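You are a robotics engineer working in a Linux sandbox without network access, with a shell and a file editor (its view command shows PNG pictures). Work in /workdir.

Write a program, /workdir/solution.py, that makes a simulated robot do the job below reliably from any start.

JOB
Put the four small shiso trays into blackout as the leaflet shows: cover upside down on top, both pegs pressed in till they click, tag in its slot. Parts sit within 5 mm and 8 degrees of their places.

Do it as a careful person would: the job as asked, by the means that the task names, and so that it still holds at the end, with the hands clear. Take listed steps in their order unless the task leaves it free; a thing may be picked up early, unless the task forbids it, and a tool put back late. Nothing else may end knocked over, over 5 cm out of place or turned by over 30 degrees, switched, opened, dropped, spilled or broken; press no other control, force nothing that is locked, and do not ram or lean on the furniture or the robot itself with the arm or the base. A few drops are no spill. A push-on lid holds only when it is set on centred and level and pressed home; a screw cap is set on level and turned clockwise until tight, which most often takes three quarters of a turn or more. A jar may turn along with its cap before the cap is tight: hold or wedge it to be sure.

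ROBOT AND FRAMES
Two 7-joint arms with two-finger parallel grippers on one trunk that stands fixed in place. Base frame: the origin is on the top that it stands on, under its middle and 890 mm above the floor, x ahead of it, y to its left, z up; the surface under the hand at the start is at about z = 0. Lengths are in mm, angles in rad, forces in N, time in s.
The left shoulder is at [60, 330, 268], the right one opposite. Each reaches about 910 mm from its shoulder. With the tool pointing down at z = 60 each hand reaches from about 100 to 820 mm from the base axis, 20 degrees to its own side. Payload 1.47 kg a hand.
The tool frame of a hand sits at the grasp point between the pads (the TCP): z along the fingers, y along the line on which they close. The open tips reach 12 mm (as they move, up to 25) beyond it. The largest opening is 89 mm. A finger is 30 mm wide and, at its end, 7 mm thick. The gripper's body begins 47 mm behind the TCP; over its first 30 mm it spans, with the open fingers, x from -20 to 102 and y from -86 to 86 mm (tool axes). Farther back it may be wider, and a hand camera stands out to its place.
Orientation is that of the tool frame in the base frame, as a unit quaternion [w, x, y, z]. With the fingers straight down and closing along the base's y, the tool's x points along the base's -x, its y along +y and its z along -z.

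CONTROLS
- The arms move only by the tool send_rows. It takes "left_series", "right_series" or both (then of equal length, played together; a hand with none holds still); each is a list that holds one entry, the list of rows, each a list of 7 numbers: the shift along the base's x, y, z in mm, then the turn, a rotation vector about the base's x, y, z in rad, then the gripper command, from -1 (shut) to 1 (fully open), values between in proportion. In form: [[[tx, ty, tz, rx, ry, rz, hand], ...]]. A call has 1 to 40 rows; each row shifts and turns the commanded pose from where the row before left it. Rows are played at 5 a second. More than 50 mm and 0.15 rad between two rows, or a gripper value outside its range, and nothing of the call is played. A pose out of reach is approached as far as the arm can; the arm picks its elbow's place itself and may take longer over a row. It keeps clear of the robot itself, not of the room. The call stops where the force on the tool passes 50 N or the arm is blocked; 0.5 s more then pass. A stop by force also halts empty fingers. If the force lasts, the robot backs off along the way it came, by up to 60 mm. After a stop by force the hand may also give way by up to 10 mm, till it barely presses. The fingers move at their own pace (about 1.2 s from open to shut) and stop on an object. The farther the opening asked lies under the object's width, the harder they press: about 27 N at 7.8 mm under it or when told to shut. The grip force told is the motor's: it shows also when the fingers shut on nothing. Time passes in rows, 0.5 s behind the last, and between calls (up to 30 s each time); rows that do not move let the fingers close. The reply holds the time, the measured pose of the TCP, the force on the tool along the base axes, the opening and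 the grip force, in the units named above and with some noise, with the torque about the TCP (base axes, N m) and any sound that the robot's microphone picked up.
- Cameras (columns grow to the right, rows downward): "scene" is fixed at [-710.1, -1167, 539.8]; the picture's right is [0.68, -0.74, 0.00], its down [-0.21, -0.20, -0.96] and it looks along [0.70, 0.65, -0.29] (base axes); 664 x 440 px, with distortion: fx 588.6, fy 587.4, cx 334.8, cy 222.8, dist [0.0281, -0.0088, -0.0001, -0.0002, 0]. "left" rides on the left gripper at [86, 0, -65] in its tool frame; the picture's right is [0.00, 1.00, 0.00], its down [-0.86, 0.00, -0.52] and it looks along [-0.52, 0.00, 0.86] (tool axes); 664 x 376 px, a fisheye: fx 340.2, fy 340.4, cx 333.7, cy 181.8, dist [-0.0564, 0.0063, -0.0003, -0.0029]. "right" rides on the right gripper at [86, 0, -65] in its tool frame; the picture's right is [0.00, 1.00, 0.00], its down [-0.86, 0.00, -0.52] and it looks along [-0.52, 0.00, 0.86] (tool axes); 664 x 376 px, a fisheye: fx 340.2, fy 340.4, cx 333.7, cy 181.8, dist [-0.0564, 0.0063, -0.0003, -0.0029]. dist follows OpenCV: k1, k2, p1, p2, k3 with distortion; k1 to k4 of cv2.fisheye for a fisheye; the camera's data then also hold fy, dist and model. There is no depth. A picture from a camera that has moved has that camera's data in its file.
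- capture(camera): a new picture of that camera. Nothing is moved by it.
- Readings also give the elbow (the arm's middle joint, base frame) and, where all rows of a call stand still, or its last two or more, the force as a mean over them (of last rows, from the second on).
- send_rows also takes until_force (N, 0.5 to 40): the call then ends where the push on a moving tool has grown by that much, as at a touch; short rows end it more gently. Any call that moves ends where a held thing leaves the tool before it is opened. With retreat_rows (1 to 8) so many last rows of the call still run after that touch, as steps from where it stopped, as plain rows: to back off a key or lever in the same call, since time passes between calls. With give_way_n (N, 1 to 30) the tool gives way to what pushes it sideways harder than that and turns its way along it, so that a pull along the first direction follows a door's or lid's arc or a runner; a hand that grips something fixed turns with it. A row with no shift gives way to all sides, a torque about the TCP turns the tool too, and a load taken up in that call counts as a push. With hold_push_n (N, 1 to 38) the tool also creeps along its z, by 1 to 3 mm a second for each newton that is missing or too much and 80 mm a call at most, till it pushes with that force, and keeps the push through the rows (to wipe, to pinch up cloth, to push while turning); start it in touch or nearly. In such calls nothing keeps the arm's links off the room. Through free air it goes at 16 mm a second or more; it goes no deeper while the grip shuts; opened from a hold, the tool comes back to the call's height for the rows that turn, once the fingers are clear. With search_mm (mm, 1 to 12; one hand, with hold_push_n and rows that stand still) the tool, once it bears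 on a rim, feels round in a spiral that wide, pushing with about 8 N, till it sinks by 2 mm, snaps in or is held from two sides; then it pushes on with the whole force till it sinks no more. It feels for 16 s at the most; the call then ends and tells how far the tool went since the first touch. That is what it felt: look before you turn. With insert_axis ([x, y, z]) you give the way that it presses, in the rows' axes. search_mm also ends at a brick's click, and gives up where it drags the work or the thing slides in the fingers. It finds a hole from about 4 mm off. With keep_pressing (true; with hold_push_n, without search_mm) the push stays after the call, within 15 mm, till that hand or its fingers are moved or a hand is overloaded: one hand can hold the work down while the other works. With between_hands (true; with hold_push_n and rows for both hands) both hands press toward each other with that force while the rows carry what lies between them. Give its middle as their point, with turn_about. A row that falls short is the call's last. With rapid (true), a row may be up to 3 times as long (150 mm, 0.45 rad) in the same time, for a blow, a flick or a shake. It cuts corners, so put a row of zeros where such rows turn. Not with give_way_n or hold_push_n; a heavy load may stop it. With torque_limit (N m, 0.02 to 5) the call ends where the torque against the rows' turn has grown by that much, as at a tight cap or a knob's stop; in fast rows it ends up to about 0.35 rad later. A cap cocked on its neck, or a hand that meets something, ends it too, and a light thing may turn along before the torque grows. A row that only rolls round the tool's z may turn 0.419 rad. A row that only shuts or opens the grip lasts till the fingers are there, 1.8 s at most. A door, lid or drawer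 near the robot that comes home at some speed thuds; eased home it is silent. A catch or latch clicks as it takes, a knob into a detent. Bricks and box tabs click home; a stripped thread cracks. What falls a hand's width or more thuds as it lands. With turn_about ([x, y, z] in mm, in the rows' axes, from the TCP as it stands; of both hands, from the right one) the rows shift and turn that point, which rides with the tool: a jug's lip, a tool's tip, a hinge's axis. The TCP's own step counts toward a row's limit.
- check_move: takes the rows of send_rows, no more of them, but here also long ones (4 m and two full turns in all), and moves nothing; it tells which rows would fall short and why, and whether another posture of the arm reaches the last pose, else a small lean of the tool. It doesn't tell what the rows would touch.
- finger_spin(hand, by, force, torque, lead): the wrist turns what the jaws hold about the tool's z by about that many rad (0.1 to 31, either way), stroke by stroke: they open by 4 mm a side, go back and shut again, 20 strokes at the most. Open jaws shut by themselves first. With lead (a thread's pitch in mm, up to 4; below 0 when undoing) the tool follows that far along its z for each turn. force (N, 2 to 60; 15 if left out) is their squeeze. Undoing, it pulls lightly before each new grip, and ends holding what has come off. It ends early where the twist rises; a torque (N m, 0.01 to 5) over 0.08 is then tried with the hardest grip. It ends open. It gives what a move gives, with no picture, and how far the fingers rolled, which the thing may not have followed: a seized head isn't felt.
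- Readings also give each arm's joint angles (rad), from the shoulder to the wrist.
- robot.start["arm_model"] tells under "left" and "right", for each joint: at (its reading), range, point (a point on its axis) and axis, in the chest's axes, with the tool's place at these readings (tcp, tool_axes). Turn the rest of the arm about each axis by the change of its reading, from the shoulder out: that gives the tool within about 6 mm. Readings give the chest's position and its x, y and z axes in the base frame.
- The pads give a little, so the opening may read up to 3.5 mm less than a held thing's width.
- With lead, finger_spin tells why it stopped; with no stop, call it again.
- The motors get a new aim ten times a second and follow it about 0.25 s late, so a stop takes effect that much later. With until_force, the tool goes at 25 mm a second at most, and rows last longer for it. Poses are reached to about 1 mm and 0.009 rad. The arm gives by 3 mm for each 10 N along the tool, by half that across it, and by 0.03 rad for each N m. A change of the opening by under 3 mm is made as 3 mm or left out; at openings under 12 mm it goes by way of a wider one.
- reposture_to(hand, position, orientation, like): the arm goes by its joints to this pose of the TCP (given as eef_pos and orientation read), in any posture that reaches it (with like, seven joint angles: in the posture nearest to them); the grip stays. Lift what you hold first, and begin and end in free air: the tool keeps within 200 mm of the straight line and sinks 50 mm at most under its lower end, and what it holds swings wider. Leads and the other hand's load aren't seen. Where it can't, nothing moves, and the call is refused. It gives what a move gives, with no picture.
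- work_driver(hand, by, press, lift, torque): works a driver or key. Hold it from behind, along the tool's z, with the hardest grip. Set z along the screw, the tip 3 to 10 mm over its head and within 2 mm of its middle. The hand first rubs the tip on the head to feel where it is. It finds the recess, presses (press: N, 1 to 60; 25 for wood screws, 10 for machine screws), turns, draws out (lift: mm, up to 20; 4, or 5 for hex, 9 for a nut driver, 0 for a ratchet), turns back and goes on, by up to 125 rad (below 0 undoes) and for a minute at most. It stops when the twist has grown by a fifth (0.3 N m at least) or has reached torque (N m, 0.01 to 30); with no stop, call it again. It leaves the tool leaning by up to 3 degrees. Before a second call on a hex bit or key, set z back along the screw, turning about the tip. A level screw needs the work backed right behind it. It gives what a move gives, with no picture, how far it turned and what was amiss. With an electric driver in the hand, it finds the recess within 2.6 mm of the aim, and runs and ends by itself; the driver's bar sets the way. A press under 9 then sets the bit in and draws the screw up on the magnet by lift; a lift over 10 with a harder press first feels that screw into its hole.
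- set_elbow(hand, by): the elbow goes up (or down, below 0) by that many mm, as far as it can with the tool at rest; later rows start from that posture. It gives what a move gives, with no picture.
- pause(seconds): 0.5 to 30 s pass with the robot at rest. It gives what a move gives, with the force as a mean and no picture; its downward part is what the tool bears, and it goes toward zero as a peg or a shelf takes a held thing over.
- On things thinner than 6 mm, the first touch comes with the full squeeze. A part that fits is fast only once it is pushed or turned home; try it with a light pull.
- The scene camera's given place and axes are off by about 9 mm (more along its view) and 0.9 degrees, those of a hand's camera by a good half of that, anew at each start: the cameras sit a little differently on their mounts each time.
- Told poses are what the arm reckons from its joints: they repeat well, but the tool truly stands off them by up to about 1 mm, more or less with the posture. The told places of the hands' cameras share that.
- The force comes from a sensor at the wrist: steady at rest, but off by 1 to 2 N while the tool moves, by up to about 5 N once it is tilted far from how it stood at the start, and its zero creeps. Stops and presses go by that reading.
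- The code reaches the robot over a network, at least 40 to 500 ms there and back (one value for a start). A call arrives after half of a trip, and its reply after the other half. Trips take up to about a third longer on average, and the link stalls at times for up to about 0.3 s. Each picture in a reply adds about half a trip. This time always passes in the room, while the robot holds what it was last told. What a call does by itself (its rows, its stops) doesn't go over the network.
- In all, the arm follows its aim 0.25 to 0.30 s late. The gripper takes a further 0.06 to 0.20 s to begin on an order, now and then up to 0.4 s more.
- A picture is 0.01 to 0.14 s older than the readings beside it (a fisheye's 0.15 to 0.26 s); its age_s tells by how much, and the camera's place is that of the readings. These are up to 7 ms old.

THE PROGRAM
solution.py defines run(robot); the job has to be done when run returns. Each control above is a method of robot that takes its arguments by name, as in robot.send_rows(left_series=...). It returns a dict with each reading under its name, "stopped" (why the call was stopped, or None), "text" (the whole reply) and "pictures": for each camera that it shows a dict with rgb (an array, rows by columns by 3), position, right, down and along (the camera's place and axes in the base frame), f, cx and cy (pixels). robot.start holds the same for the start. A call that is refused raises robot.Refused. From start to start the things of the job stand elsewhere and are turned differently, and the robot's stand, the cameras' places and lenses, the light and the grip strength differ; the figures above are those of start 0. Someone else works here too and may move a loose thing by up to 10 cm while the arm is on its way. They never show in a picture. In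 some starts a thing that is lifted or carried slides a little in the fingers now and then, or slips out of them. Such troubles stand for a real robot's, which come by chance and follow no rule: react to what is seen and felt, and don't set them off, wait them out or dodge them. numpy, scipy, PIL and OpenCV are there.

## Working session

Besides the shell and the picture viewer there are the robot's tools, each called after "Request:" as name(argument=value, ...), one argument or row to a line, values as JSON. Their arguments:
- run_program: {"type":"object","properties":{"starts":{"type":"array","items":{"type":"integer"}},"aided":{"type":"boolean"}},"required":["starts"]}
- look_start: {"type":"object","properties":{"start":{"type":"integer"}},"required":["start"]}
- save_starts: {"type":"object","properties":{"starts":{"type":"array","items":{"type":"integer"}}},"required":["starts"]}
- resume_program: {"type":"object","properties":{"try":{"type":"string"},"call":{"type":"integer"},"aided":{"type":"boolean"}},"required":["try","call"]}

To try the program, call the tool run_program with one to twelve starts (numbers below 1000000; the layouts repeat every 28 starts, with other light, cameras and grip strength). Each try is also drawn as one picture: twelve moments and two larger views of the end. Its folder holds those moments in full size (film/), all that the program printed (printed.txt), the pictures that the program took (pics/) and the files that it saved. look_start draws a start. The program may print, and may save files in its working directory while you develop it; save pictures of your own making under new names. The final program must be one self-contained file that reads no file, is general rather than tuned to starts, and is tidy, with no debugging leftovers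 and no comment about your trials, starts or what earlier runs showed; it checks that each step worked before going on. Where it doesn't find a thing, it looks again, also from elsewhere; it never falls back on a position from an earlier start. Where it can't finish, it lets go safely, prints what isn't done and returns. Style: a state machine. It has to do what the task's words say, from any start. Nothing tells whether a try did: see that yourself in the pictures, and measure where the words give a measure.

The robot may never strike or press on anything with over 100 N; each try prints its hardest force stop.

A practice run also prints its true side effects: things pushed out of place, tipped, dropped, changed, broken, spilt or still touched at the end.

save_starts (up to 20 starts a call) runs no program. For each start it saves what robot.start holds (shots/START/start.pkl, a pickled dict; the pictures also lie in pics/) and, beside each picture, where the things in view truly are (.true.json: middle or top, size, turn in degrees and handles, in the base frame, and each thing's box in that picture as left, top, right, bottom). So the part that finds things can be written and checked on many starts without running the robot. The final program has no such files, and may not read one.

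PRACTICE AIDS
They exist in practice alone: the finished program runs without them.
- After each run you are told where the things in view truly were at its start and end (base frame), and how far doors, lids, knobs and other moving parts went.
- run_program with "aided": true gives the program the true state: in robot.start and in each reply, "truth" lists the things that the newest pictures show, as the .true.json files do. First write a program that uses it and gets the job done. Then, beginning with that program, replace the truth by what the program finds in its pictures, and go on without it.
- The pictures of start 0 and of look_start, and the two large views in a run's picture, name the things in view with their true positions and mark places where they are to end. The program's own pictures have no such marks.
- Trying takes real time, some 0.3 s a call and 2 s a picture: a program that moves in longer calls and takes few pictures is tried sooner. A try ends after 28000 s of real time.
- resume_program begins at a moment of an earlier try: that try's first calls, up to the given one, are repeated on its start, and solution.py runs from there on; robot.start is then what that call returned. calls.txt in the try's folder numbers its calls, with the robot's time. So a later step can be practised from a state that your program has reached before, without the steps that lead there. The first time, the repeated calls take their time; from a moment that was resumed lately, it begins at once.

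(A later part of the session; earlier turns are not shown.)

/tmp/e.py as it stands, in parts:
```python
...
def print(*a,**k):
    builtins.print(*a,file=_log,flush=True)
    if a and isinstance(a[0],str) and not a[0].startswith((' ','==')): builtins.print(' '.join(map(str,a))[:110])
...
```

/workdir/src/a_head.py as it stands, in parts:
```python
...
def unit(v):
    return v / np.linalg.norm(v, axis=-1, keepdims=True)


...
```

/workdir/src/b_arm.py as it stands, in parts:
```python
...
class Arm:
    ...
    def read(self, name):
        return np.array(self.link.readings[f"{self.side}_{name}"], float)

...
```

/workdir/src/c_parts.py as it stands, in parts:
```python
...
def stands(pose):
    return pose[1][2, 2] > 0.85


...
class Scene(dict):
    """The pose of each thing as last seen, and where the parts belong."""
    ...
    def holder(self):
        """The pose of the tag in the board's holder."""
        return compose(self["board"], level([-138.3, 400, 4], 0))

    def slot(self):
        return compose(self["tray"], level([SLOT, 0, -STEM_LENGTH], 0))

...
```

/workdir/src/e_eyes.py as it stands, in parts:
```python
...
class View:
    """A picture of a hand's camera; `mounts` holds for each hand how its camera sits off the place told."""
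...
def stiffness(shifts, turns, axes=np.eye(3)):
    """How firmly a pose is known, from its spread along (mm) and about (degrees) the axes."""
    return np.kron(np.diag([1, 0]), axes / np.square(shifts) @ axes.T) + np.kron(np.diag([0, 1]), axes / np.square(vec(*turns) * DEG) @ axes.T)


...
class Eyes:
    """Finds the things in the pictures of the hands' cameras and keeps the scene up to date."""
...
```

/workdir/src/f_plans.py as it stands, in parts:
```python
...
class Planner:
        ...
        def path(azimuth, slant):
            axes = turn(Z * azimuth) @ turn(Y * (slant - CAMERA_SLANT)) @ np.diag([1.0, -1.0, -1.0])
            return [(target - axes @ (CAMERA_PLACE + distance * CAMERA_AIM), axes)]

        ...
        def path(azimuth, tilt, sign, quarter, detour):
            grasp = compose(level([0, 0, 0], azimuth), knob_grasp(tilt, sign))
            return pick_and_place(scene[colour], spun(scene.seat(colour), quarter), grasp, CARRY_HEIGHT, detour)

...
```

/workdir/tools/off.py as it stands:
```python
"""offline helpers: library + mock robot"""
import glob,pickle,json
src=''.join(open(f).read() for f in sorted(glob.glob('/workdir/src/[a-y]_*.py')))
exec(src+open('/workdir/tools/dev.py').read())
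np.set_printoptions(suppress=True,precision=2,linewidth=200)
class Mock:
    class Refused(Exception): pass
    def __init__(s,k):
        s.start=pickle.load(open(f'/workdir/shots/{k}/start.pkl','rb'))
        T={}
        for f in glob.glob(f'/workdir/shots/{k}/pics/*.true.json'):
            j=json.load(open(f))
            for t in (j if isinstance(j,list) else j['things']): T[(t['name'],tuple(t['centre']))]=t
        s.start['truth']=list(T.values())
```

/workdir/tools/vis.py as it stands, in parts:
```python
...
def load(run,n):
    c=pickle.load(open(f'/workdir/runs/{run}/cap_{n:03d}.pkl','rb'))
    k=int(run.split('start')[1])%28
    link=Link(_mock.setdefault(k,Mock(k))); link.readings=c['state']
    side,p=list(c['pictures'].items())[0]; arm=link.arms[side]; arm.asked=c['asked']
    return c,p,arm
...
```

```bash
cd /workdir && cat src/g_job.py; cat tools/mk.sh tools/dev.py tools/trace.py
```

```text
# ---------------------------------------------------------------- the job

MOST_TRIES, MOST_TROUBLES = 9, 30
DRAG_REACH, DRAG_DEPTH = 60.0, 5.0
ROUND_HOPS = [Z * 0] + [heading(angle * DEG) * r for r, step in ((2.3, 60), (4.4, 40)) for angle in range(0, 360, step)]
SLOT_HOPS = [vec(x, y, 0) for y in (0, 2, -2, 4, -4) for x in (0, 1.3, -1.3, 2.6, -2.6)]
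ALL_ROUND, ASLANT = range(0, 360, 45), (50, 40, 25)
# Views of the left hand, mirrored for the right one: x, y, azimuth of the camera.
OVERVIEW = [(330, 580, 180), (350, 420, 90), (330, 180, 180), (350, 0, -90)]


class Job:
    """The state machine: each state does one step, checks it and returns the next state."""

    def __init__(self, robot):
        self.link, self.scene = Link(robot), Scene(unseen=level([0, 0, 0], 0))
        self.planner, self.eyes = Planner(self.link, self.scene), Eyes(self.link, self.scene)
        self.done, self.tries = set(), collections.Counter()
        self.part = None    # the part that is being worked on
        self.plan = None    # the plan within whose path a hand is
        self.trail = []     # poses and postures that lead back to where the held part was taken

    def run(self):
        state, troubles = self.raise_hands, 0
        while state:
            try:
                state = state()
            except Trouble as trouble:
                print(f"{state.__name__}: {type(trouble).__name__}: {trouble}")
                troubles += 1
                if isinstance(trouble, Lost):
                    self.part = str(trouble)
                if isinstance(trouble, Slipped):
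                    self.trail = []
                if state == self.give_up:
                    return
                state = self.give_up if troubles > MOST_TROUBLES else self.choose if isinstance(trouble, Moved) else self.recover

    # ------------------------------------------------------------ states

    def raise_hands(self):
        for arm in self.planner.arms:
            arm.move(at_height(arm.pose, max(arm.pose[0][2], 360)))
        return self.survey

    def survey(self):
        """Looks over the whole top with both hands and finds the things on it."""
        pictures = []
        for arm, side in zip(self.planner.arms, (1, -1)):
            for x, y, azimuth in OVERVIEW:
                plans = self.planner.view([arm], vec(x, y * side, 0), 470, [azimuth * side + a for a in (0, 20, -20)], (0, 10))
                if plans:
                    pictures.append(self.eyes.picture(self.enter(plans).arm))
        self.eyes.find(pictures)
        return self.calibrate

    def calibrate(self):
        """Each hand sees the same thing from near by and from several sides, which shows how its camera sits."""
        for arm in self.planner.arms:
            distances = {name: np.linalg.norm((self.scene[name][0] - arm.chain.base)[:2]) for name in ("tray", *SEATS, "cover")}
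            name = min(distances, key=lambda name: abs(distances[name] - 350) - 150 * (name == "tray"))
            for azimuth in (0, 120, 240):
                plans = self.planner.view([arm], self.scene[name][0], 240, range(azimuth, azimuth + 80, 25), (12, 25, 0))
                if plans:
                    self.eyes.review(self.eyes.picture(self.enter(plans).arm))
        return self.choose

    def choose(self):
        """The first step of the leaflet that is not done."""
        scene = self.scene
        unpressed = [name for name in (scene.peg_in(scene.hole(end)) for end in (1, -1)) if name and name not in self.done]
        steps = [(colour, self.seat_pot) for colour in SEATS] + [("pots", self.check_pots), ("cover", self.lay_cover)]
        steps += [(name, self.press_peg) for name in unpressed] + [(name, self.place_peg) for name in PEGS]
        steps += [("tag", self.insert_tag), ("all", self.check_all)]
        for self.part, state in steps:
            if self.part not in self.done:
                self.tries[self.part, state] += 1
                return state if self.tries[self.part, state] <= MOST_TRIES else self.give_up
        return self.finish

    def seat_pot(self):
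        colour = self.part
        plan = self.enter(self.planner.pot(colour))
        arm, path = plan.arm, self.take(plan, KNOB_WIDTH)
        self.carry(path[2], step=25)
        self.carry(*path[3:5])
        target = self.aim(plan, 5, "tray")
        self.carry(shifted(target, Z * 13), step=20, within=0.5)
        for hop in ROUND_HOPS[:7]:
            arm.move(shifted(target, hop + Z * 13))
            arm.feel(shifted(target, hop - Z * 3), 3, step=2)
            if arm.pose[0][2] - target[0][2] < 3.5:
                break
        else:
            raise Trouble(f"the {colour} tray does not sink into its place")
        self.scene[colour] = compose(arm.pose, inverse(self.grasp))
        self.release()
        self.look(arm, "tray", colour)
        return self.judge(self.scene.seated(colour))

    def check_pots(self):
        self.examine("tray", *SEATS)
        self.done -= {colour for colour in SEATS if not self.scene.seated(colour)}
        return self.judge(self.done >= set(SEATS))

    def lay_cover(self):
        if self.scene.covered(DRAG_REACH):
            return self.judge(True)
        lay_downs = self.planner.lay_downs()
        plans = self.planner.cover(lay_downs)
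        if not plans and stands(self.scene["cover"]):
            return self.shift_cover
        plan = self.enter(plans)
        arm, path = plan.arm, self.take(plan, EAR_WIDTH)
        self.carry(*path[2:RAISED + 1], step=20, angle=0.08)
        self.carry(*path[RAISED + 1:TRIPPED], step=25, angle=0.1)
        lift = Z * self.gauge_hang(arm, path[TRIPPED])
        self.carry(shifted(path[TRIPPED], lift))
        self.trail = []
        arm.move(*(shifted(pose, lift) for pose in path[TRIPPED + 1:-2]), between(path[-3], path[-2], 0.75), step=15, angle=0.06)
        arm.feel(shifted(path[-2], -Z * 3), 4, step=2)
        self.scene["cover"] = compose(arm.pose, inverse(ear_grasp(plan.choice.arguments[5] - 90 * DEG, plan.choice.arguments[0])))
        self.release()
        self.examine("tray", "cover", slants=ASLANT)
        self.examine("tray", "cover")
        return self.judge(self.scene.covered(DRAG_REACH))

    def shift_cover(self):
        plan = self.enter(self.planner.cover_shift(self.planner.lay_downs()))
        arm, path = plan.arm, self.take(plan, EAR_WIDTH)
        self.carry(*path[2:5], step=20, angle=0.08)
        self.carry(shifted(path[5], Z * 15), step=15)
        arm.feel(shifted(path[5], -Z * 3), 4, step=2)
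        self.scene["cover"] = compose(path[5], inverse(self.grasp))
        self.release()
        self.examine("cover")
        return self.choose

    def place_peg(self):
        """Stands a peg in a free hole of the tray, or else moves one to where that is easier."""
        scene, planner = self.scene, self.planner
        loose = [name for name in PEGS if name not in self.done]
        ends = [end for end in (1, -1) if not scene.peg_in(scene.hole(end))]
        holes = {end: lambda end=end: scene.hole(end) for end in ends}
        racks = [lambda end=end: scene.rack(end) for end in (1, -1) if not scene.peg_in(scene.rack(end))]
        direct = [(name, end, pairs) for name in loose for end in ends if (pairs := planner.peg(name, holes[end]))]
        direct.sort(key=lambda way: -cost_of(way[2][0]) if stands(scene[way[0]]) else cost_of(way[2][0]))
        if direct and (stands(scene[direct[0][0]]) or cost_of(direct[0][2][0]) < EASY_PEG):
            return self.peg_to_tray(*direct[0])
        for goals, shift in ((holes.values(), True), (racks, False), (racks, True)):
            for self.part, goal in itertools.product(loose, goals):
                pairs = [] if stands(scene[self.part]) else (planner.peg_shift if shift else planner.peg)(self.part, goal)
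                if pairs:
                    return self.shift_peg(pairs) if shift else self.peg_to_rack(pairs)
        if direct:
            return self.peg_to_tray(*direct[0])
        raise Unreachable("no way to take a peg")

    def shift_peg(self, pairs):
        place = self.fetch(pairs, pairs[0][0].opening - 8)
        self.carry(shifted(place.path[1], Z * 12), step=20)
        place.arm.feel(shifted(place.path[1], -Z * 4), 3, step=2)
        self.scene[self.part] = compose(place.path[1], inverse(self.grasp))
        self.release()
        self.look(place.arm, self.part)
        return self.choose

    def peg_to_rack(self, pairs):
        place = self.fetch(pairs, HEAD_WIDTH)
        self.seek(shifted(self.aim(place, 1, "board"), Z * (SHANK_LENGTH - PEG_PROUD)), SHANK_LENGTH - 2, ROUND_HOPS)
        self.release()
        self.look(place.arm, self.part)
        return self.choose

    def peg_to_tray(self, name, end, pairs):
        """Puts the peg's point into the cover's hole, draws that over the tray's hole and lets the peg in."""
        self.part = name
        place = self.fetch(pairs, HEAD_WIDTH)
        rim = shifted(self.aim(place, 1, "tray", "cover"), Z * (SHANK_LENGTH - EAR_THICK - PEG_PROUD))
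        if not self.scene.covered(DRAG_REACH):
            self.done.discard("cover")
            raise Trouble("the cover is out of place")
        offset = self.scene.cover_hole(end) - self.scene.hole(end)[0]
        hop = self.seek(shifted(rim, offset + Z * EAR_THICK), DRAG_DEPTH, ROUND_HOPS)
        rim = shifted(rim, hop / 2)
        place.arm.move(shifted(rim, Z * (1.5 + max(0, offset[2]))), step=5)
        self.seek(rim, 5.5, ROUND_HOPS)
        self.release()
        self.look(place.arm, "tray", "cover", name)
        return self.choose

    def press_peg(self):
        name, scene = self.part, self.scene
        end = 1 if scene.peg_in(scene.hole(1)) == name else -1
        plan = self.enter(self.planner.press(name, end))
        arm, home = plan.arm, plan.path[1]
        arm.move(shifted(home, Z * 18), step=20, within=0.5)
        touched = arm.feel(shifted(home, -Z * 3), 3, step=1.5)
        proud = arm.pose[0][2] - home[0][2]
        if touched and (proud < 2.5 or proud < 11 and arm.press(30)):
            self.done.add(name)
        self.release()
        self.look(arm, "tray", "cover", name)
        return self.choose

    def insert_tag(self):
        place = self.fetch(self.planner.tag(), TAG_THICK)
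        home = self.aim(place, 1, "tray")
        self.seek(shifted(home, Z * STEM_LENGTH), STEM_LENGTH + 1, [self.scene["tray"][1] @ hop for hop in SLOT_HOPS])
        if place.arm.pose[0][2] > home[0][2] + 2:
            place.arm.feel(shifted(place.arm.pose, Z * (home[0][2] - 1 - place.arm.pose[0][2])), 8, step=1.5)
        self.scene["tag"] = self.scene.slot()
        self.release()
        self.look(place.arm, "tray", "tag")
        return self.judge(self.scene.tagged())

    def check_all(self):
        scene = self.scene
        self.examine("tray", "cover", "tag", *PEGS, slants=ASLANT)
        self.done &= {*SEATS, "pots", "cover", *(scene.peg_in(scene.hole(end)) for end in (1, -1)), scene.tagged() and "tag"}
        return self.judge(scene.covered(5) and self.done >= {"tag", *PEGS})

    def recover(self):
        """Puts back what is held, draws the hand away and looks for the part again."""
        self.let_go()
        self.examine(self.part if self.part in self.scene else "tray")
        return self.choose

    def finish(self):
        for arm in self.planner.arms:
            self.park(arm)
        print("The blackout set is complete.")

    def give_up(self):
        print("Not done:", ", ".join(name for name in (*SEATS, "cover", *PEGS, "tag") if name not in self.done) or "the last check")
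        self.let_go()

    # ------------------------------------------------------------ moves that the states share

    def judge(self, worked):
        if worked:
            self.done.add(self.part)
        return self.choose

    def park(self, arm):
        arm.reposture(PARKED, self.scene.obstacles())

    def enter(self, plans):
        """Parks the other arm and brings a hand to the beginning of the first plan that it can get to."""
        for plan in plans[:5]:
            arm = plan.arm
            try:
                if not self.trail:
                    self.plan = None
                    self.park(arm.other)
                    if abs(arm.asked - plan.opening) > 3:
                        arm.grip(plan.opening)
                arm.reposture(plan.entry, self.scene.obstacles(*([self.part] if self.trail else [])))
                arm.move(plan.path[0])
            except Unreachable as reason:
                print(reason)
                continue
            self.plan = plan
            return plan
        raise Unreachable(f"no clear way for {self.part}")

    def look(self, arm, *names):
        self.eyes.look(arm, names, self.part if self.trail else None)
        self.scene.update({colour: self.scene.seat(colour) for colour in SEATS if colour in self.done and colour not in names})

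    def examine(self, *names, slants=(0, 13, 25)):
        """Looks at things from above the first of them."""
        self.look(self.enter(self.planner.view(self.planner.arms, self.scene[names[0]][0], 330, ALL_ROUND, slants)).arm, *names)

    def take(self, plan, width):
        """Looks at the part once more and grips it; returns the path as it then is."""
        arm = plan.arm
        self.look(arm, self.part)
        path = plan.renewed()
        arm.move(path[0], shifted(path[1], Z * 25), within=0.5)
        if arm.feel(path[1], 5, step=5) and arm.miss(path[1]) > 3:
            raise Trouble(f"the fingers met something above {self.part}")
        if abs(arm.grip(0) - width) > 3.5 or arm.opening < 1.2:
            raise Trouble(f"the fingers missed {self.part}")
        self.grasp = compose(inverse(self.scene[self.part]), path[1])
        arm.load = placed(LOADS[kind(self.part)], inverse(self.grasp))
        self.trail = [path[1]]
        return path

    def carry(self, *poses, **pace):
        self.plan.arm.move(*poses, **pace)
        self.trail += poses

    def fetch(self, pairs, width):
        """Takes a small part and brings it over its goal; returns the plan for setting it down."""
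        pick = self.enter(list(dict.fromkeys(pick for pick, _ in pairs)))
        self.carry(self.take(pick, width)[2], step=15)
        self.trail.append(pick.arm.posture)
        place = self.enter([place for first, place in pairs if first is pick])
        self.trail.append(place.path[0])
        return place

    def aim(self, plan, index, *names):
        """Looks at the held part and its goal; returns the pose of that index, corrected for how the part lies in the hand."""
        self.scene[self.part] = compose(plan.arm.pose, inverse(self.grasp))
        self.look(plan.arm, *names, self.part)
        target = compose(compose(plan.choice()[index], inverse(self.grasp)), compose(inverse(self.scene[self.part]), plan.arm.pose))
        if apart(target, plan.path[index]) > 30:
            raise Trouble(f"{self.part} or its goal has moved")
        self.grasp = compose(inverse(self.scene[self.part]), plan.arm.pose)
        return target

    def seek(self, rim, depth, hops):
        """Lets the held part into a hole, `depth` below the pose in which its end is level with the rim.

        Where it bears on the rim it tries beside that; returns the hop that let it in."""
        arm = self.plan.arm
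        if arm.pose[0][2] > rim[0][2] + 20:
            self.carry(shifted(rim, Z * 12), step=20)
            if arm.feel(shifted(rim, Z * 2), 3, step=3):
                rim = at_height(rim, arm.pose[0][2])
        for hop in hops:
            arm.move(shifted(rim, hop + Z * 1.5), within=0.6)
            if not arm.feel(shifted(rim, hop - Z * depth), 5, step=1.5) or arm.pose[0][2] < rim[0][2] - 2.5:
                self.scene[self.part] = compose(arm.pose, inverse(self.grasp))
                return hop
            arm.move(shifted(rim, hop + Z * 1.5))
        raise Trouble(f"{self.part} does not find its hole")

    def gauge_hang(self, arm, trip):
        """Touches the top with the hanging cover's lower ear; tells by how much the hand has to stay above its plan."""
        if not arm.feel(shifted(trip, -Z * 52), 3, step=5):
            raise Trouble("the cover does not reach the top")
        gaps = arm.pose[0][2] - trip[0][2] + (self.scene["tray"][0][2] - TRIP_OVERLAP - vec(BOARD_TOP, 0)) - 1.2
        return float(np.clip(min(gaps, key=abs), -4, 4))

    def release(self):
        arm, self.trail = self.plan.arm, []
        arm.load = NO_LOAD
        arm.grip(self.plan.opening)
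        arm.move(shifted(arm.pose, Z * READY), step=25)

    def let_go(self):
        """Takes a held part back the way it came, then opens the hand and lifts it."""
        if not self.plan:
            return
        arm = self.plan.arm
        while self.trail:
            station = self.trail.pop()
            if not self.trail:
                arm.feel(station, 4, step=5)
                self.scene[self.part] = compose(arm.pose, inverse(self.grasp))
            elif isinstance(station, np.ndarray):
                arm.reposture(station, self.scene.obstacles(self.part))
            else:
                arm.move(station, step=25, angle=0.1)
        self.release()
        self.plan = None


def run(robot):
    Job(robot).run()
#!/bin/bash
# dev build: src + dev helpers + given files
cd /workdir; cat src/[a-y]_*.py tools/dev.py ${@:-exp.py} > solution.py; python3 -c "import ast;ast.parse(open('solution.py').read())"


# ---- dev helpers
import pickle, time
np.set_printoptions(suppress=True,precision=2,linewidth=200)
def truth(link,name):
    return [t for t in link.readings['truth'] if name in t['name'] and 'trigger' not in t['name']]
def tshow(link,*names):
    for n in names:
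        for a in truth(link,n): print('   TRUE',a['name'],a['centre'],a['yaw'],a['tilt'],a['foot_top_z'])
def show(arm,tag=''):
    r=arm.link.readings;h=arm.side
    snd=[l for l in r['text'].split('\n') if 'sound' in l or 'click' in l or 'thud' in l]
    print(tag,h,r['t'],r[h+'_eef_pos'],r['stopped'],'F',r[h+'_wrist_force'],'M',r[h+'_moment'],'w',r[h+'_gripper_width'],r[h+'_finger_force'],'q',np.round(r[h+'_joint angles'],2).tolist(),snd)
_n=[0]
def snap(link,cam,name=None):
    link.call('pause',seconds=.5)
    r=link.robot.capture(camera=cam); r['state']=link.readings; _n[0]+=1
    pickle.dump(r,open(f'cap_{name or _n[0]}.pkl','wb'))
    if 'truth' in r: link.readings=dict(link.readings,truth=r['truth'])
    return r
def true_pose(t,flipped=False):
    n,c,y=t['name'],np.array(t['centre'],float),t['yaw']*DEG
    if 'watering' in n: return level(c-heading(y-90*DEG)*9+Z*20,y-90*DEG)
    if 'cover' in n: return compose(level(c-Z*20,y-90*DEG),TURNED_OVER) if t['tilt']>90 or flipped else level(c+Z*20,y-90*DEG)
    if 'shiso' in n: return level([c[0],c[1],c[2]-31.5],y)
    if 'tag' in n: return level(c-Z*25,y-90*DEG)
    if 'board' in n: return level([c[0],c[1],8],y+90*DEG)
    if 'leaflet' in n: return level((c-heading(y+90*DEG)*97)*[1,1,0],y+90*DEG)
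    if 'bottle' in n: return level(c*[1,1,0],0)
    if 'peg' in n:
        if t['tilt']<30: return level(c,y)
        a=heading(y+90*DEG); return c,np.column_stack([Z,np.cross(a,Z),a])
def true_scene(link):
    s=Scene(); T=lambda n:truth(link,n)
    for k,n in (('tray','watering'),('cover','cover'),('tag','crop tag'),('board','board')): s[k]=true_pose(T(n)[0])
    s.update(zip(PEGS,[true_pose(t) for t in T('rim peg')]))
    s.update(zip(('pink','purple','orange','blue'),sorted([true_pose(t) for t in T('shiso')],key=lambda p:(p[0][0]>380,p[0][1]))))
    s['leaflet']=true_pose(T('leaflet')[0]); s['bottle']=true_pose(T('bottle')[0])
    return s

import builtins
_log=open('log.txt','w')
def print(*a,**k):
    builtins.print(*a,file=_log,flush=True)
    if a and isinstance(a[0],str) and not a[0].startswith((' ','==')): builtins.print(' '.join(map(str,a))[:110])
def traced(job):
    link=job.link; oc=link.call; cpu=[time.process_time()]
    def call(name,**k):
        h=k.get('hand') or ('left' if 'left_series' in k else 'right'); arm=link.arms[h]; q0=arm.posture; t0=link.readings['t']+time.process_time()-cpu[0]
        try: return oc(name,**k)
        except Unreachable as e:
            print('      REFUSED',name,h,q0,k.get('like') and np.array(k['like']),e); name='pause'; raise
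        finally:
            r=link.readings; cpu[0]=time.process_time()
            extra=[l.replace("the force on the tool changed by as much as was asked; the commanded pose now lies on the row's line, as far along as the tool got",'TOUCH') for l in r['text'].split('\n') if not l.startswith(('left_','right_','t:','chest','left joints','right joints','stops so far'))]
            if name=='reposture_to': print('      GLIDE',h,round(r['t']-t0,2),round(np.abs(arm.posture-q0).max(),2),round(np.abs(arm.posture-k['like']).max(),2),q0.round(2).tolist(),arm.posture.round(2).tolist())
            if name!='pause' and (extra or 'until_force' in k or name=='send_rows' and np.abs(arm.force).max()>5):
                print('     ',name,h,k.get('until_force',''),r['t'],r[h+'_eef_pos'],'F',r[h+'_wrist_force'],'w',r[h+'_gripper_width'],extra)
    link.call=call
    for nm in ('survey','calibrate','seat_pot','check_pots','lay_cover','shift_cover','place_peg','shift_peg','peg_to_rack','peg_to_tray','press_peg','insert_tag','check_all','recover','seek','gauge_hang','find_again','shift_tag'):
        def wrap_(f,nm=nm):
            def g(*a,**k):
                print('==',nm,job.part,link.readings['t'],*([a[0][0]] if nm in('seek',) else []))
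                r=f(*a,**k)
                if nm=='gauge_hang': print('    hang',r)
                return r
            g.__name__=nm; return g
        if hasattr(job,nm): setattr(job,nm,wrap_(getattr(job,nm)))
    oe=job.enter
    def enter(plans):
        p=oe(plans); print('   plan',p.arm.side,round(p.cost,1),'tilt',round(np.arccos(min(1,-p.path[min(1,len(p.path)-1)][1][2,2]))/DEG),'args',[np.round(np.array(a,float),2).tolist() for a in getattr(p.choice,'arguments',())][:8]); return p
    job.enter=enter
    return job
def run(robot):
    traced(Job(robot)).run()
```

```bash
cd /workdir && cat tools/truth_eyes.py; cat /tmp/v8.py; cat /tmp/b1.py; cat tools/vis.py
```

```text
exec_cam=None
def _proj(p,P):
    q=(np.asarray(P,float)-p['position'])@np.array([p['right'],p['down'],p['along']]).T; d=p['dist']
    r=np.hypot(q[...,0],q[...,1])+1e-12; th=np.arctan2(r,q[...,2]); t2=th*th
    td=th*(1+t2*(d[0]+t2*(d[1]+t2*(d[2]+t2*d[3]))))
    return np.stack([p['f']*q[...,0]/r*td+p['cx'],p['fy']*q[...,1]/r*td+p['cy']],-1)
TRUE_NAME={'tray':'watering','cover':'cover','tag':'crop tag','board':'board','pot':'shiso','peg':'rim peg','leaflet':'leaflet','bottle':'bottle'}
NOISE=0.6
class Eyes:
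    def __init__(s,link,scene): s.link,s.scene=link,scene; s.n=0; s.rng=np.random.default_rng(1)
    def picture(s,arm,names=(),held=None):
        s.link.rest(); r=s.link.robot.capture(camera=arm.side); s.n+=1
        pickle.dump(dict(pictures=r['pictures'],truth=r['truth'],state={k:v for k,v in s.link.readings.items() if k not in('truth','pictures')},names=names,held=held,prior=dict(s.scene),asked=arm.asked),open(f'cap_{s.n:03d}.pkl','wb'))
        return r
    def find(s,pictures):
        class L: readings=s.link.robot.start
        del s.scene['unseen']; s.scene.update(true_scene(L))
    def review(s,p): pass
    def look(s,arm,names,held):
        r=s.picture(arm,names,held)
        class L: readings=r
        for n in names:
            old=s.scene[n]; k=kind(n); c=truth(L,TRUE_NAME[k])
            mid={'pot':31.5,'tag':25,'cover':-20,'tray':-20}.get(k,0)
            centre=old[0]+old[1][:,2]*mid
            c=[t for t in c if np.linalg.norm(t['centre']-centre)<250 and not any(m!=n and kind(m)==k and np.linalg.norm((s.scene[m][0]-t['centre'])[:2])<(8 if k=='peg' else 30) for m in s.scene)]
            if not c:
                print('   (not in view)',n); continue
            t=min(c,key=lambda t:np.linalg.norm(t['centre']-centre)); new=true_pose(t)
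            if k=='peg' and t['tilt']>=30:
                p=r['pictures'][arm.side]; hsv=cv2.cvtColor(p['rgb'],cv2.COLOR_RGB2HSV); m=(hsv[...,0]>12)&(hsv[...,0]<35)&(hsv[...,1]>110)
                def cnt(sg):
                    u=_proj(p,[new[0]+new[1][:,2]*sg*a+new[1][:,1]*b for a in (8,11,14) for b in (-7,-6,6,7)]).round().astype(int)
                    return m[u[:,1].clip(0,375),u[:,0].clip(0,663)].sum()
                if cnt(-1)>cnt(1) or cnt(-1)==cnt(1) and new[1][:,2]@old[1][:,2]<0: new=(new[0],turn(Z*np.pi)@new[1])
            elif k=='peg': new=(new[0],old[1] if stands(old) else np.eye(3))
            elif k in('pot','cover','tag') and new[1][2,2]*old[1][2,2]>0:
                per=np.pi/2 if k=='pot' else np.pi; d=rotvec(new[1].T@old[1])[2]; new=spun(new,np.round(d/per)*per)
            new=shifted(new,s.rng.normal(0,NOISE,3)*[1,1,.3])
            print(f'   see {s.n} {n}',t['centre'],t['yaw'],t['tilt'],'change',new[0]-old[0])
            s.scene[n]=new
exec(open('/workdir/tools/vis.py').read())
import sys
for run in RUNS[int(sys.argv[1])::2]:
    ref=truth_scene(run); e=Eyes(None,Scene())
    views=[View(*load(run,n)[1:],e.mounts) for n in range(1,15)]; line=run
    for name in ('tray',*SEATS,'board','cal','tray','cover','board',*SEATS,'leaflet','bottle','cal2',*PEGS):
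        t=time.time()
        if name=='cal': e.calibrate(views[:8]); continue
        if name=='cal2': e.calibrate(views); continue
        s=e.search(name,views if name in PEGS else views[:8])
        if s.pose is None: line+=f' {name}:NONE'; continue
        e.scene[name]=s.pose
        r=min((ref[n] for n in (PEGS if name in PEGS else SEATS if name in SEATS else [name])),key=lambda p:np.linalg.norm(p[0]-s.pose[0]))
        d=np.linalg.norm((s.pose[0]-r[0])[:2]); y=wrap(yaw_of(s.pose)-yaw_of(r),{'pot':90,'cover':180,'bottle':180}.get(kind(name),360)*DEG)/DEG*(name not in PEGS)
        if name not in SEATS: line+=f' {name[:3]} {merit(s):.2f} {d:.0f},{y:.0f} z{s.pose[0][2]:.0f}|'
    print(line,[m[0].round(1).tolist() for m in e.mounts.values()]); pickle.dump((dict(e.scene),e.mounts),open(f'/tmp/found_{run}.pkl','wb'))
exec(open('/workdir/tools/vis.py').read())
import sys
TRUE_NAME={'tray':'watering','cover':'cover','tag':'crop tag','board':'board','pot':'shiso','peg':'rim peg','leaflet':'leaflet','bottle':'bottle'}
MID={'pot':31.5,'tag':25,'cover':-20}
def err(name,pose,truths):
    k=kind(name); c=[t for t in truths if TRUE_NAME[k] in t['name'] and 'trigger' not in t['name']]
    if not c or k in('leaflet','bottle'): return None
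    mid=pose[0]+pose[1]@{'tray':vec(9,0,-20),'board':vec(0,0,0)}.get(k,Z*MID.get(k,0))
    t=min(c,key=lambda t:np.linalg.norm(t['centre']-mid)); d=mid-t['centre']
    if k=='board': d[2]=0
    tilt=np.arccos(np.clip(pose[1][2,2],-1,1))/DEG
    dy=0 if k=='peg' else wrap(yaw_of(pose)/DEG-t['yaw'],90) if abs(pose[1][2,2])>.7 else 0
    return d,dy,min(tilt,180-tilt)-min(t['tilt'],180-t['tilt'])
rows=[]
for run in RUNS[int(sys.argv[1])::2]:
    sc,m=pickle.load(open(f'/tmp/found_{run}.pkl','rb'))
    for f in sorted(glob.glob(f'/workdir/runs/{run}/cap_*.pkl'))[14:]:
        n=int(f[-7:-4]); c,p,arm=load(run,n)
        v=View(p,arm,m); s=Scene(c['prior']); s.update({k:sc[k] for k in('board','leaflet','bottle')}); e=Eyes(arm.link,s); e.mounts=m
        if stands(s['tag']) and s['tag'][0][2]<15 and not c['held']: s['tag']=s.holder()
        order=[c['held']]*bool(c['held'])+[x for x in list(c['names'])+list(s) if x!=c['held']]
        for name in dict.fromkeys(order):
            t=time.time(); old=s[name]
            if name==c['held']:
                e.follow_held(name,v,arm.pose[1]); seen=Sighting(s[name],*support(s,[v],name)); ok=True
            else:
                ok=e.follow(name,v,15 if name in c['names'] else 60); seen=e.sight_tag([v],s[name]) if name=='tag' else Sighting(s[name],*support(s,[v],name))
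            rows.append(dict(run=run,n=n,name=name,named=name in c['names'],held=name==c['held'],merit=merit(seen),count=seen.count,ok=ok,err=err(name,s[name],c['truth']),moved=np.linalg.norm(s[name][0]-old[0]),t=time.time()-t,pose=s[name],scene=dict(s),dist=np.linalg.norm(v.pose[0]-old[0])))
pickle.dump(rows,open(f'/tmp/rows{sys.argv[1]}.pkl','wb'))
"""offline vision helpers"""
import os; os.environ['OMP_NUM_THREADS']='1'
exec(open('/workdir/tools/off.py').read())
from PIL import Image, ImageDraw
_mock={}
def load(run,n):
    c=pickle.load(open(f'/workdir/runs/{run}/cap_{n:03d}.pkl','rb'))
    k=int(run.split('start')[1])%28
    link=Link(_mock.setdefault(k,Mock(k))); link.readings=c['state']
    side,p=list(c['pictures'].items())[0]; arm=link.arms[side]; arm.asked=c['asked']
    return c,p,arm
def fresh(): return {s:level([0,0,0],0) for s in SIDES}
def truth_scene(run):
    return true_scene(type('L',(),dict(readings=Mock(int(run.split('start')[1])%28).start)))
def overlay(view,scene,names,scale=2,reach=3,mask=True,text=''):
    img=view.rgb.copy()
    if mask: img=img*(0.75+0.25*view.clear[...,None])+(1-view.clear[...,None])*vec(0.0,0.12,0.2)
    im=Image.fromarray((img*255).clip(0,255).astype(np.uint8)).resize((int(664*scale),int(376*scale)),Image.BICUBIC); d=ImageDraw.Draw(im)
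    for n in names:
        if n not in scene or n not in SHAPES: continue
        e=view.edges(scene,n,reach)
        if not len(e.points): continue
        for p,o,s in zip((view.project(e.points)+.5)*scale,e.offsets,e.strengths):
            d.rectangle([p[0]-.6,p[1]-.6,p[0]+.6,p[1]+.6],fill=(0,255,255) if s>.5 and abs(o)<1.2 else (255,0,0) if s>.5 else (120,0,255))
    im=im.rotate(180); ImageDraw.Draw(im).text((3,3),text,fill=(255,255,0)); return im
def montage(ims,cols,out):
    w=max(i.width for i in ims);h=max(i.height for i in ims)
    W=Image.new('RGB',(w*cols,h*((len(ims)+cols-1)//cols)))
    for i,im in enumerate(ims): W.paste(im,(w*(i%cols),h*(i//cols)))
    W.save(out)
RUNS=[f'033_start{k}' for k in range(6)]+[f'036_start{k}' for k in (6,7,9,10,12,14,15)]
def zoom(view,scene,name,half=45,scale=4,draw=True,text=''):
    c=view.project(scene[name][0]+scene[name][1][:,2]*(25 if name=='tag' else 0))
    x0,y0=int(c[0]-half),int(c[1]-half)
    im=Image.fromarray((view.rgb*255).astype(np.uint8)).crop((x0,y0,x0+2*half,y0+2*half)).resize((2*half*scale,)*2,Image.BICUBIC); d=ImageDraw.Draw(im)
    if draw:
        e=view.edges(scene,name,3)
        if len(e.points):
          for p,o,s in zip((view.project(e.points)+.5-[x0,y0])*scale,e.offsets,e.strengths):
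            d.rectangle([p[0]-.6,p[1]-.6,p[0]+.6,p[1]+.6],fill=(0,255,255) if s>.5 and abs(o)<1.2 else (255,0,0) if s>.5 else (120,0,255))
    im=im.rotate(180); ImageDraw.Draw(im).text((3,3),text,fill=(255,255,0)); return im
```

```bash
cd /workdir && cat > /tmp/t_tag.py <<'E'
exec(open('/workdir/tools/vis.py').read())
rows=sum((pickle.load(open(f'/tmp/rows{k}.pkl','rb')) for k in (0,1)),[])
for r in sorted(rows,key=lambda r:(r['run'],r['n'])):
    if r['name']=='tag' and (r['named'] and not r['held']) and r['run'] not in('036_start7','036_start9'):
        print(r['run'],r['n'],'named' if r['named'] else '',round(r['merit'],2),r['count'],r['ok'],None if r['err'] is None else r['err'][0].round(1),round(r['dist']),r['pose'][0].round())
b=[r for r in rows if r['name']=='tag' and not r['named'] and r['count']>0 and stands(r['pose'])]
print(len(b),np.histogram([r['merit'] for r in b],np.arange(0,1.11,.1))[0])
E
python3 /tmp/t_tag.py; cat /tmp/two.sh; cat /tmp/sub.py
```

```text
033_start1 47 named 1.0 92 True [ 0.5 -1.   0.1] 186 [187. 199.  12.]
033_start1 49 named 1.0 92 True [ 0.4  0.2 -0.5] 190 [ 211. -179.   26.]
033_start1 50 named 1.0 92 True [-1.   0.5 -0.1] 291 [ 210. -179.   26.]
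033_start2 44 named 1.0 92 True [-0.5 -0.  -0. ] 199 [185. 259.  12.]
033_start2 46 named 1.0 92 True [-0.7  1.2 -0.9] 197 [ 202. -121.   25.]
033_start2 47 named 1.0 92 True [0.4 1.2 0. ] 302 [ 203. -121.   26.]
033_start3 41 named 1.0 92 True [-0.1 -0.3  0.1] 225 [187. 200.  12.]
033_start3 43 named 1.0 92 True [ 1.3  0.2 -0.7] 232 [ 211. -179.   25.]
033_start3 44 named 0.65 92 True [-0.7  0.1 -0.4] 369 [ 209. -179.   26.]
033_start5 44 named 1.0 92 True [-0.4 -1.1  0.1] 209 [187. 200.  12.]
033_start5 46 named 1.0 92 True [-0.9 -0.3 -0.9] 210 [ 445. -215.   25.]
033_start5 47 named 0.94 92 True [0.4 1.2 0. ] 370 [ 446. -214.   26.]
036_start10 46 named 1.0 92 True [-0.3  0.2  0. ] 221 [187. 200.  12.]
036_start10 47 named 0.89 92 True [0.7 0.2 0. ] 323 [187. 200.  12.]
036_start10 48 named 1.0 92 True [0.7 0.2 0. ] 189 [187. 200.  12.]
036_start10 50 named 1.0 92 True [-0.5 -0.9 -0.8] 188 [ 210. -180.   25.]
036_start10 51 named 0.44 92 True [-1.   0.7  0. ] 360 [ 209. -178.   26.]
036_start12 45 named 1.0 92 True [-0.8 -0.2  0. ] 233 [183. 278.  12.]
036_start12 47 named 1.0 92 True [-1.7  0.3 -0.5] 233 [233.   1.  26.]
036_start12 48 named 1.0 92 True [ 0.3  0.1 -0.2] 299 [235.   1.  26.]
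036_start6 46 named 1.0 92 True [-2.1 -0.1  0.1] 234 [187. 300.  12.]
036_start6 48 named 1.0 92 True [-0.6  0.3 -0.6] 235 [259.  17.  25.]
036_start6 49 named 1.0 92 True [ 1.7  0.5 -0.2] 281 [262.  18.  26.]
116 [ 1  3  5  4 10 14  6 10  6  5 52]
#!/bin/bash
python3 $1 0 > /tmp/o0.txt 2>&1 &
python3 $1 1 > /tmp/o1.txt 2>&1
wait; cat /tmp/o0.txt /tmp/o1.txt
def sub(f,a,b,n=1):
    f='/workdir/src/'+f if '/' not in f else f
    s=open(f).read(); assert s.count(a)>=1,(f,a); open(f,'w').write(s.replace(a,b) if n==0 else s.replace(a,b,n))
def cut(f,a,b,new):
    """replace from start of a up to start of b"""
    f='/workdir/src/'+f if '/' not in f else f
    s=open(f).read(); i=s.index(a); j=s.index(b,i) if b else len(s); open(f,'w').write(s[:i]+new+s[j:])
```

```bash
cd /workdir && cat > /tmp/t_tag2.py <<'E'
exec(open('/workdir/tools/vis.py').read())
import sys
rows=pickle.load(open(f'/tmp/rows{sys.argv[1]}.pkl','rb'))
out=[]
for r in rows:
    if r['name']!='tag' or r['held']: continue
    run,n=r['run'],r['n']; c,p,arm=load(run,n); sc,m=pickle.load(open(f'/tmp/found_{run}.pkl','rb'))
    v=View(p,arm,m); s=Scene(r['scene']); e=Eyes(arm.link,s); e.mounts=m
    t=[t for t in c['truth'] if 'crop tag' in t['name']]
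    for where,pose in (('holder',s.holder()),('slot',s.slot())):
        there=bool(t) and np.linalg.norm(t[0]['centre']-pose[0]-Z*25)<6
        seen=e.fit('tag',[v],pose,stiffness((1,0.3,0.3),(0.3,1,1),pose[1]),NARROW)
        ray=unit(v.pose[0]-pose[0]-Z*36)@pose[1]
        if seen.count>12: out.append((where,there,round(seen.hits,1),seen.count,round(np.linalg.norm(v.pose[0]-pose[0])),round(np.degrees(np.arcsin(abs(ray[0])))),run,n,bool(t)))
pickle.dump(out,open(f'/tmp/tg{sys.argv[1]}.pkl','wb'))
E
/tmp/two.sh /tmp/t_tag2.py; python3 - <<'E'
import pickle,numpy as np
o=sum((pickle.load(open(f'/tmp/tg{k}.pkl','rb')) for k in (0,1)),[])
for w in('holder','slot'):
  for th in(True,False):
    for lo,hi in((0,260),(260,400),(400,2000)):
      x=[r for r in o if r[0]==w and r[1]==th and lo<=r[4]<hi]
      if x: print(w,th,lo,hi,len(x),'hits',np.percentile([r[2] for r in x],[0,10,50,90,100]).round(0),'ratio',np.percentile([r[2]/r[3] for r in x],[0,10,50,90,100]).round(2))
print([r for r in o if not r[1] and r[2]>9][:20])
E
```

```text
holder True 0 260 39 hits [ 4.  9. 29. 59. 72.] ratio [0.12 0.18 0.44 0.76 0.82]
holder True 260 400 47 hits [ 5.  8. 23. 38. 49.] ratio [0.09 0.46 0.7  0.92 0.99]
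holder True 400 2000 44 hits [ 0.  5. 11. 17. 25.] ratio [0.   0.26 0.56 0.78 0.85]
holder False 0 260 8 hits [0. 0. 4. 5. 6.] ratio [0.   0.   0.06 0.09 0.09]
holder False 260 400 22 hits [0. 0. 0. 1. 2.] ratio [0.   0.   0.   0.03 0.06]
holder False 400 2000 1 hits [2. 2. 2. 2. 2.] ratio [0.09 0.09 0.09 0.09 0.09]
slot True 0 260 7 hits [30. 33. 42. 47. 48.] ratio [0.36 0.42 0.6  0.65 0.69]
slot True 260 400 7 hits [ 8. 11. 20. 44. 52.] ratio [0.25 0.33 0.62 0.88 0.96]
slot False 0 260 65 hits [ 0.  0.  0.  5. 17.] ratio [0.   0.   0.   0.1  0.39]
slot False 260 400 145 hits [ 0.  0.  0.  5. 21.] ratio [0.   0.   0.   0.11 0.53]
slot False 400 2000 28 hits [0. 0. 1. 2. 9.] ratio [0.   0.   0.03 0.16 0.3 ]
[('slot', np.False_, np.float64(15.2), 45, 305, 19, '033_start2', 34, True), ('slot', np.False_, np.float64(13.7), 45, 291, 16, '033_start2', 38, True), ('slot', np.False_, np.float64(9.3), 38, 432, 48, '033_start4', 37, True), ('slot', np.False_, np.float64(15.6), 42, 290, 6, '036_start12', 15, True), ('slot', np.False_, np.float64(12.9), 43, 253, 12, '036_start12', 43, True), ('slot', np.False_, np.float64(17.2), 44, 245, 33, '036_start15', 16, True), ('slot', np.False_, np.float64(19.0), 43, 296, 28, '036_start15', 37, True), ('slot', np.False_, np.float64(20.6), 42, 299, 27, '036_start15', 38, True), ('slot', np.False_, np.float64(11.3), 67, 226, 25, '033_start5', 21, True), ('slot', np.False_, np.float64(14.4), 80, 208, 28, '033_start5', 22, True), ('slot', np.False_, np.float64(12.7), 44, 325, 14, '036_start7', 39, True), ('slot', np.False_, np.float64(10.6), 49, 310, 19, '036_start7', 47, True), ('slot', np.False_, np.float64(10.4), 49, 309, 19, '036_start7', 49, True), ('slot', np.False_, np.float64(9.9), 49, 310, 19, '036_start7', 55, True), ('slot', np.False_,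 np.float64(12.9), 50, 191, 27, '036_start10', 40, True), ('slot', np.False_, np.float64(10.6), 20, 379, 21, '036_start14', 34, True)]
```

```bash
cd /workdir && ls runs/036_start7 | grep -v cap_ ; python3 - <<'E'
import pickle,glob,numpy as np
for d in sorted(glob.glob('/workdir/runs/03[36]_start*')):
    last={}; out=[]
    for f in sorted(glob.glob(d+'/cap_*.pkl')):
        c=pickle.load(open(f,'rb'))
        for t in c['truth']:
            n=t['name']
            if any(k in n for k in('bottle','leaflet','board','watering')) and 'trigger' not in n:
                p=np.array(t['centre'])
                if n in last and np.linalg.norm(p-last[n])>5: out.append((f[-7:-4],n[:10],(p-last[n]).round().tolist()))
                last[n]=p
    big=[l.strip()[:90] for l in open(d+'/log.txt') if ' see ' in l and np.abs(np.array(l.split('change')[1].strip(' []\n').split(),float)).max()>14]
    print(d[-12:],out,big[:4])
E
```

```text
calls.txt
film
film.png
log.txt
pics
printed.txt
solution.pyTraceback (most recent call last):
  File "<stdin>", line 12, in <module>
FileNotFoundError: [Errno 2] No such file or directory: '/workdir/runs/033_start0/log.txt'
```

```bash
cd /workdir && python3 - <<'E'
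import pickle,glob,numpy as np,os
for d in sorted(glob.glob('/workdir/runs/03[36]_start*')):
    last={}; out=[]
    for f in sorted(glob.glob(d+'/cap_*.pkl')):
        c=pickle.load(open(f,'rb'))
        for t in c['truth']:
            n=t['name']
            if any(k in n for k in('bottle','leaflet','board','watering')) and 'trigger' not in n:
                p=np.array(t['centre'])
                if n in last and np.linalg.norm(p-last[n])>5: out.append((f[-7:-4],n[:10],(p-last[n]).round().tolist()))
                last[n]=p
    lg=d+'/log.txt' if os.path.exists(d+'/log.txt') else d+'/printed.txt'
    big=[' '.join(l.split()[1:4])+l.split('change')[1].strip() for l in open(lg) if ' see ' in l and 'change' in l and np.abs(np.array(l.split('change')[1].strip(' []\n').split(),float)).max()>14]
    print(d[-12:],out,big[:4])
E
```

```text
s/033_start0 [] ['17 orange [280.0,[ -0.12  -0.45 -85.15]', '20 blue [280.0,[ -0.09  -0.65 -84.14]', '26 purple [390.0,[ -0.83  -2.18 -84.89]', '29 pink [390.0,[  1.82   0.62 -84.97]']
s/033_start1 [] ['17 orange [285.0,[ -1.12   1.55 -84.15]', '20 blue [285.0,[ -1.09  -1.65 -85.14]', '23 purple [396.0,[  3.27   2.42 -85.05]', '26 pink [396.0,[  2.48   0.81 -84.97]']
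s/033_start2 [] ['17 orange [280.0,[ -0.12   1.55 -86.15]', '20 blue [280.0,[  3.91  -0.65 -85.14]', '23 purple [390.0,[  2.27   2.42 -85.05]', '26 pink [389.0,[  2.48   0.81 -85.97]']
s/033_start3 [] ['17 orange [285.0,[ -0.12   1.55 -85.15]', '18 blue [552.0,[89.36 25.02 -0.05]', '21 blue [285.0,[  0.9    2.47 -83.04]', '24 purple [396.0,[  2.99   0.76 -82.97]']
s/033_start4 [] ['17 orange [269.0,[ -1.12   0.55 -85.15]', '29 blue [380.0,[ -0.65  -0.13 -86.03]', '32 purple [256.0,[  1.42  -1.72 -85.91]', '35 pink [365.0,[  1.85  -0.63 -85.49]']
s/033_start5 [] ['19 orange [366.0,[ -1.03  -1.06 -81.91]', '22 blue [373.0,[  0.48  -0.74 -84.92]', '25 purple [256.0,[ -2.6    1.1  -84.92]', '28 pink [265.0,[ -0.65   2.87 -85.03]']
s/036_start0 [] []
/036_start10 [] []
/036_start12 [] ['27 pink [348.0,[71.02 63.92  0.25]']
/036_start14 [] []
/036_start15 [] []
s/036_start6 [] ['25 pink [366.0,[ 81.3  -34.49   0.15]']
s/036_start7 [('031', 'square wat', [7.0, 3.0, 0.0])] ['19 blue [490.0,[15.17 21.82 -2.95]', '39 peg 2[56.06 30.38 -0.13]', '45 tag [301.0,[ 115.25 -201.26  -27.05]']
s/036_start9 [] ['27 pink [313.0,[ 29.02 -45.08   6.25]']
```

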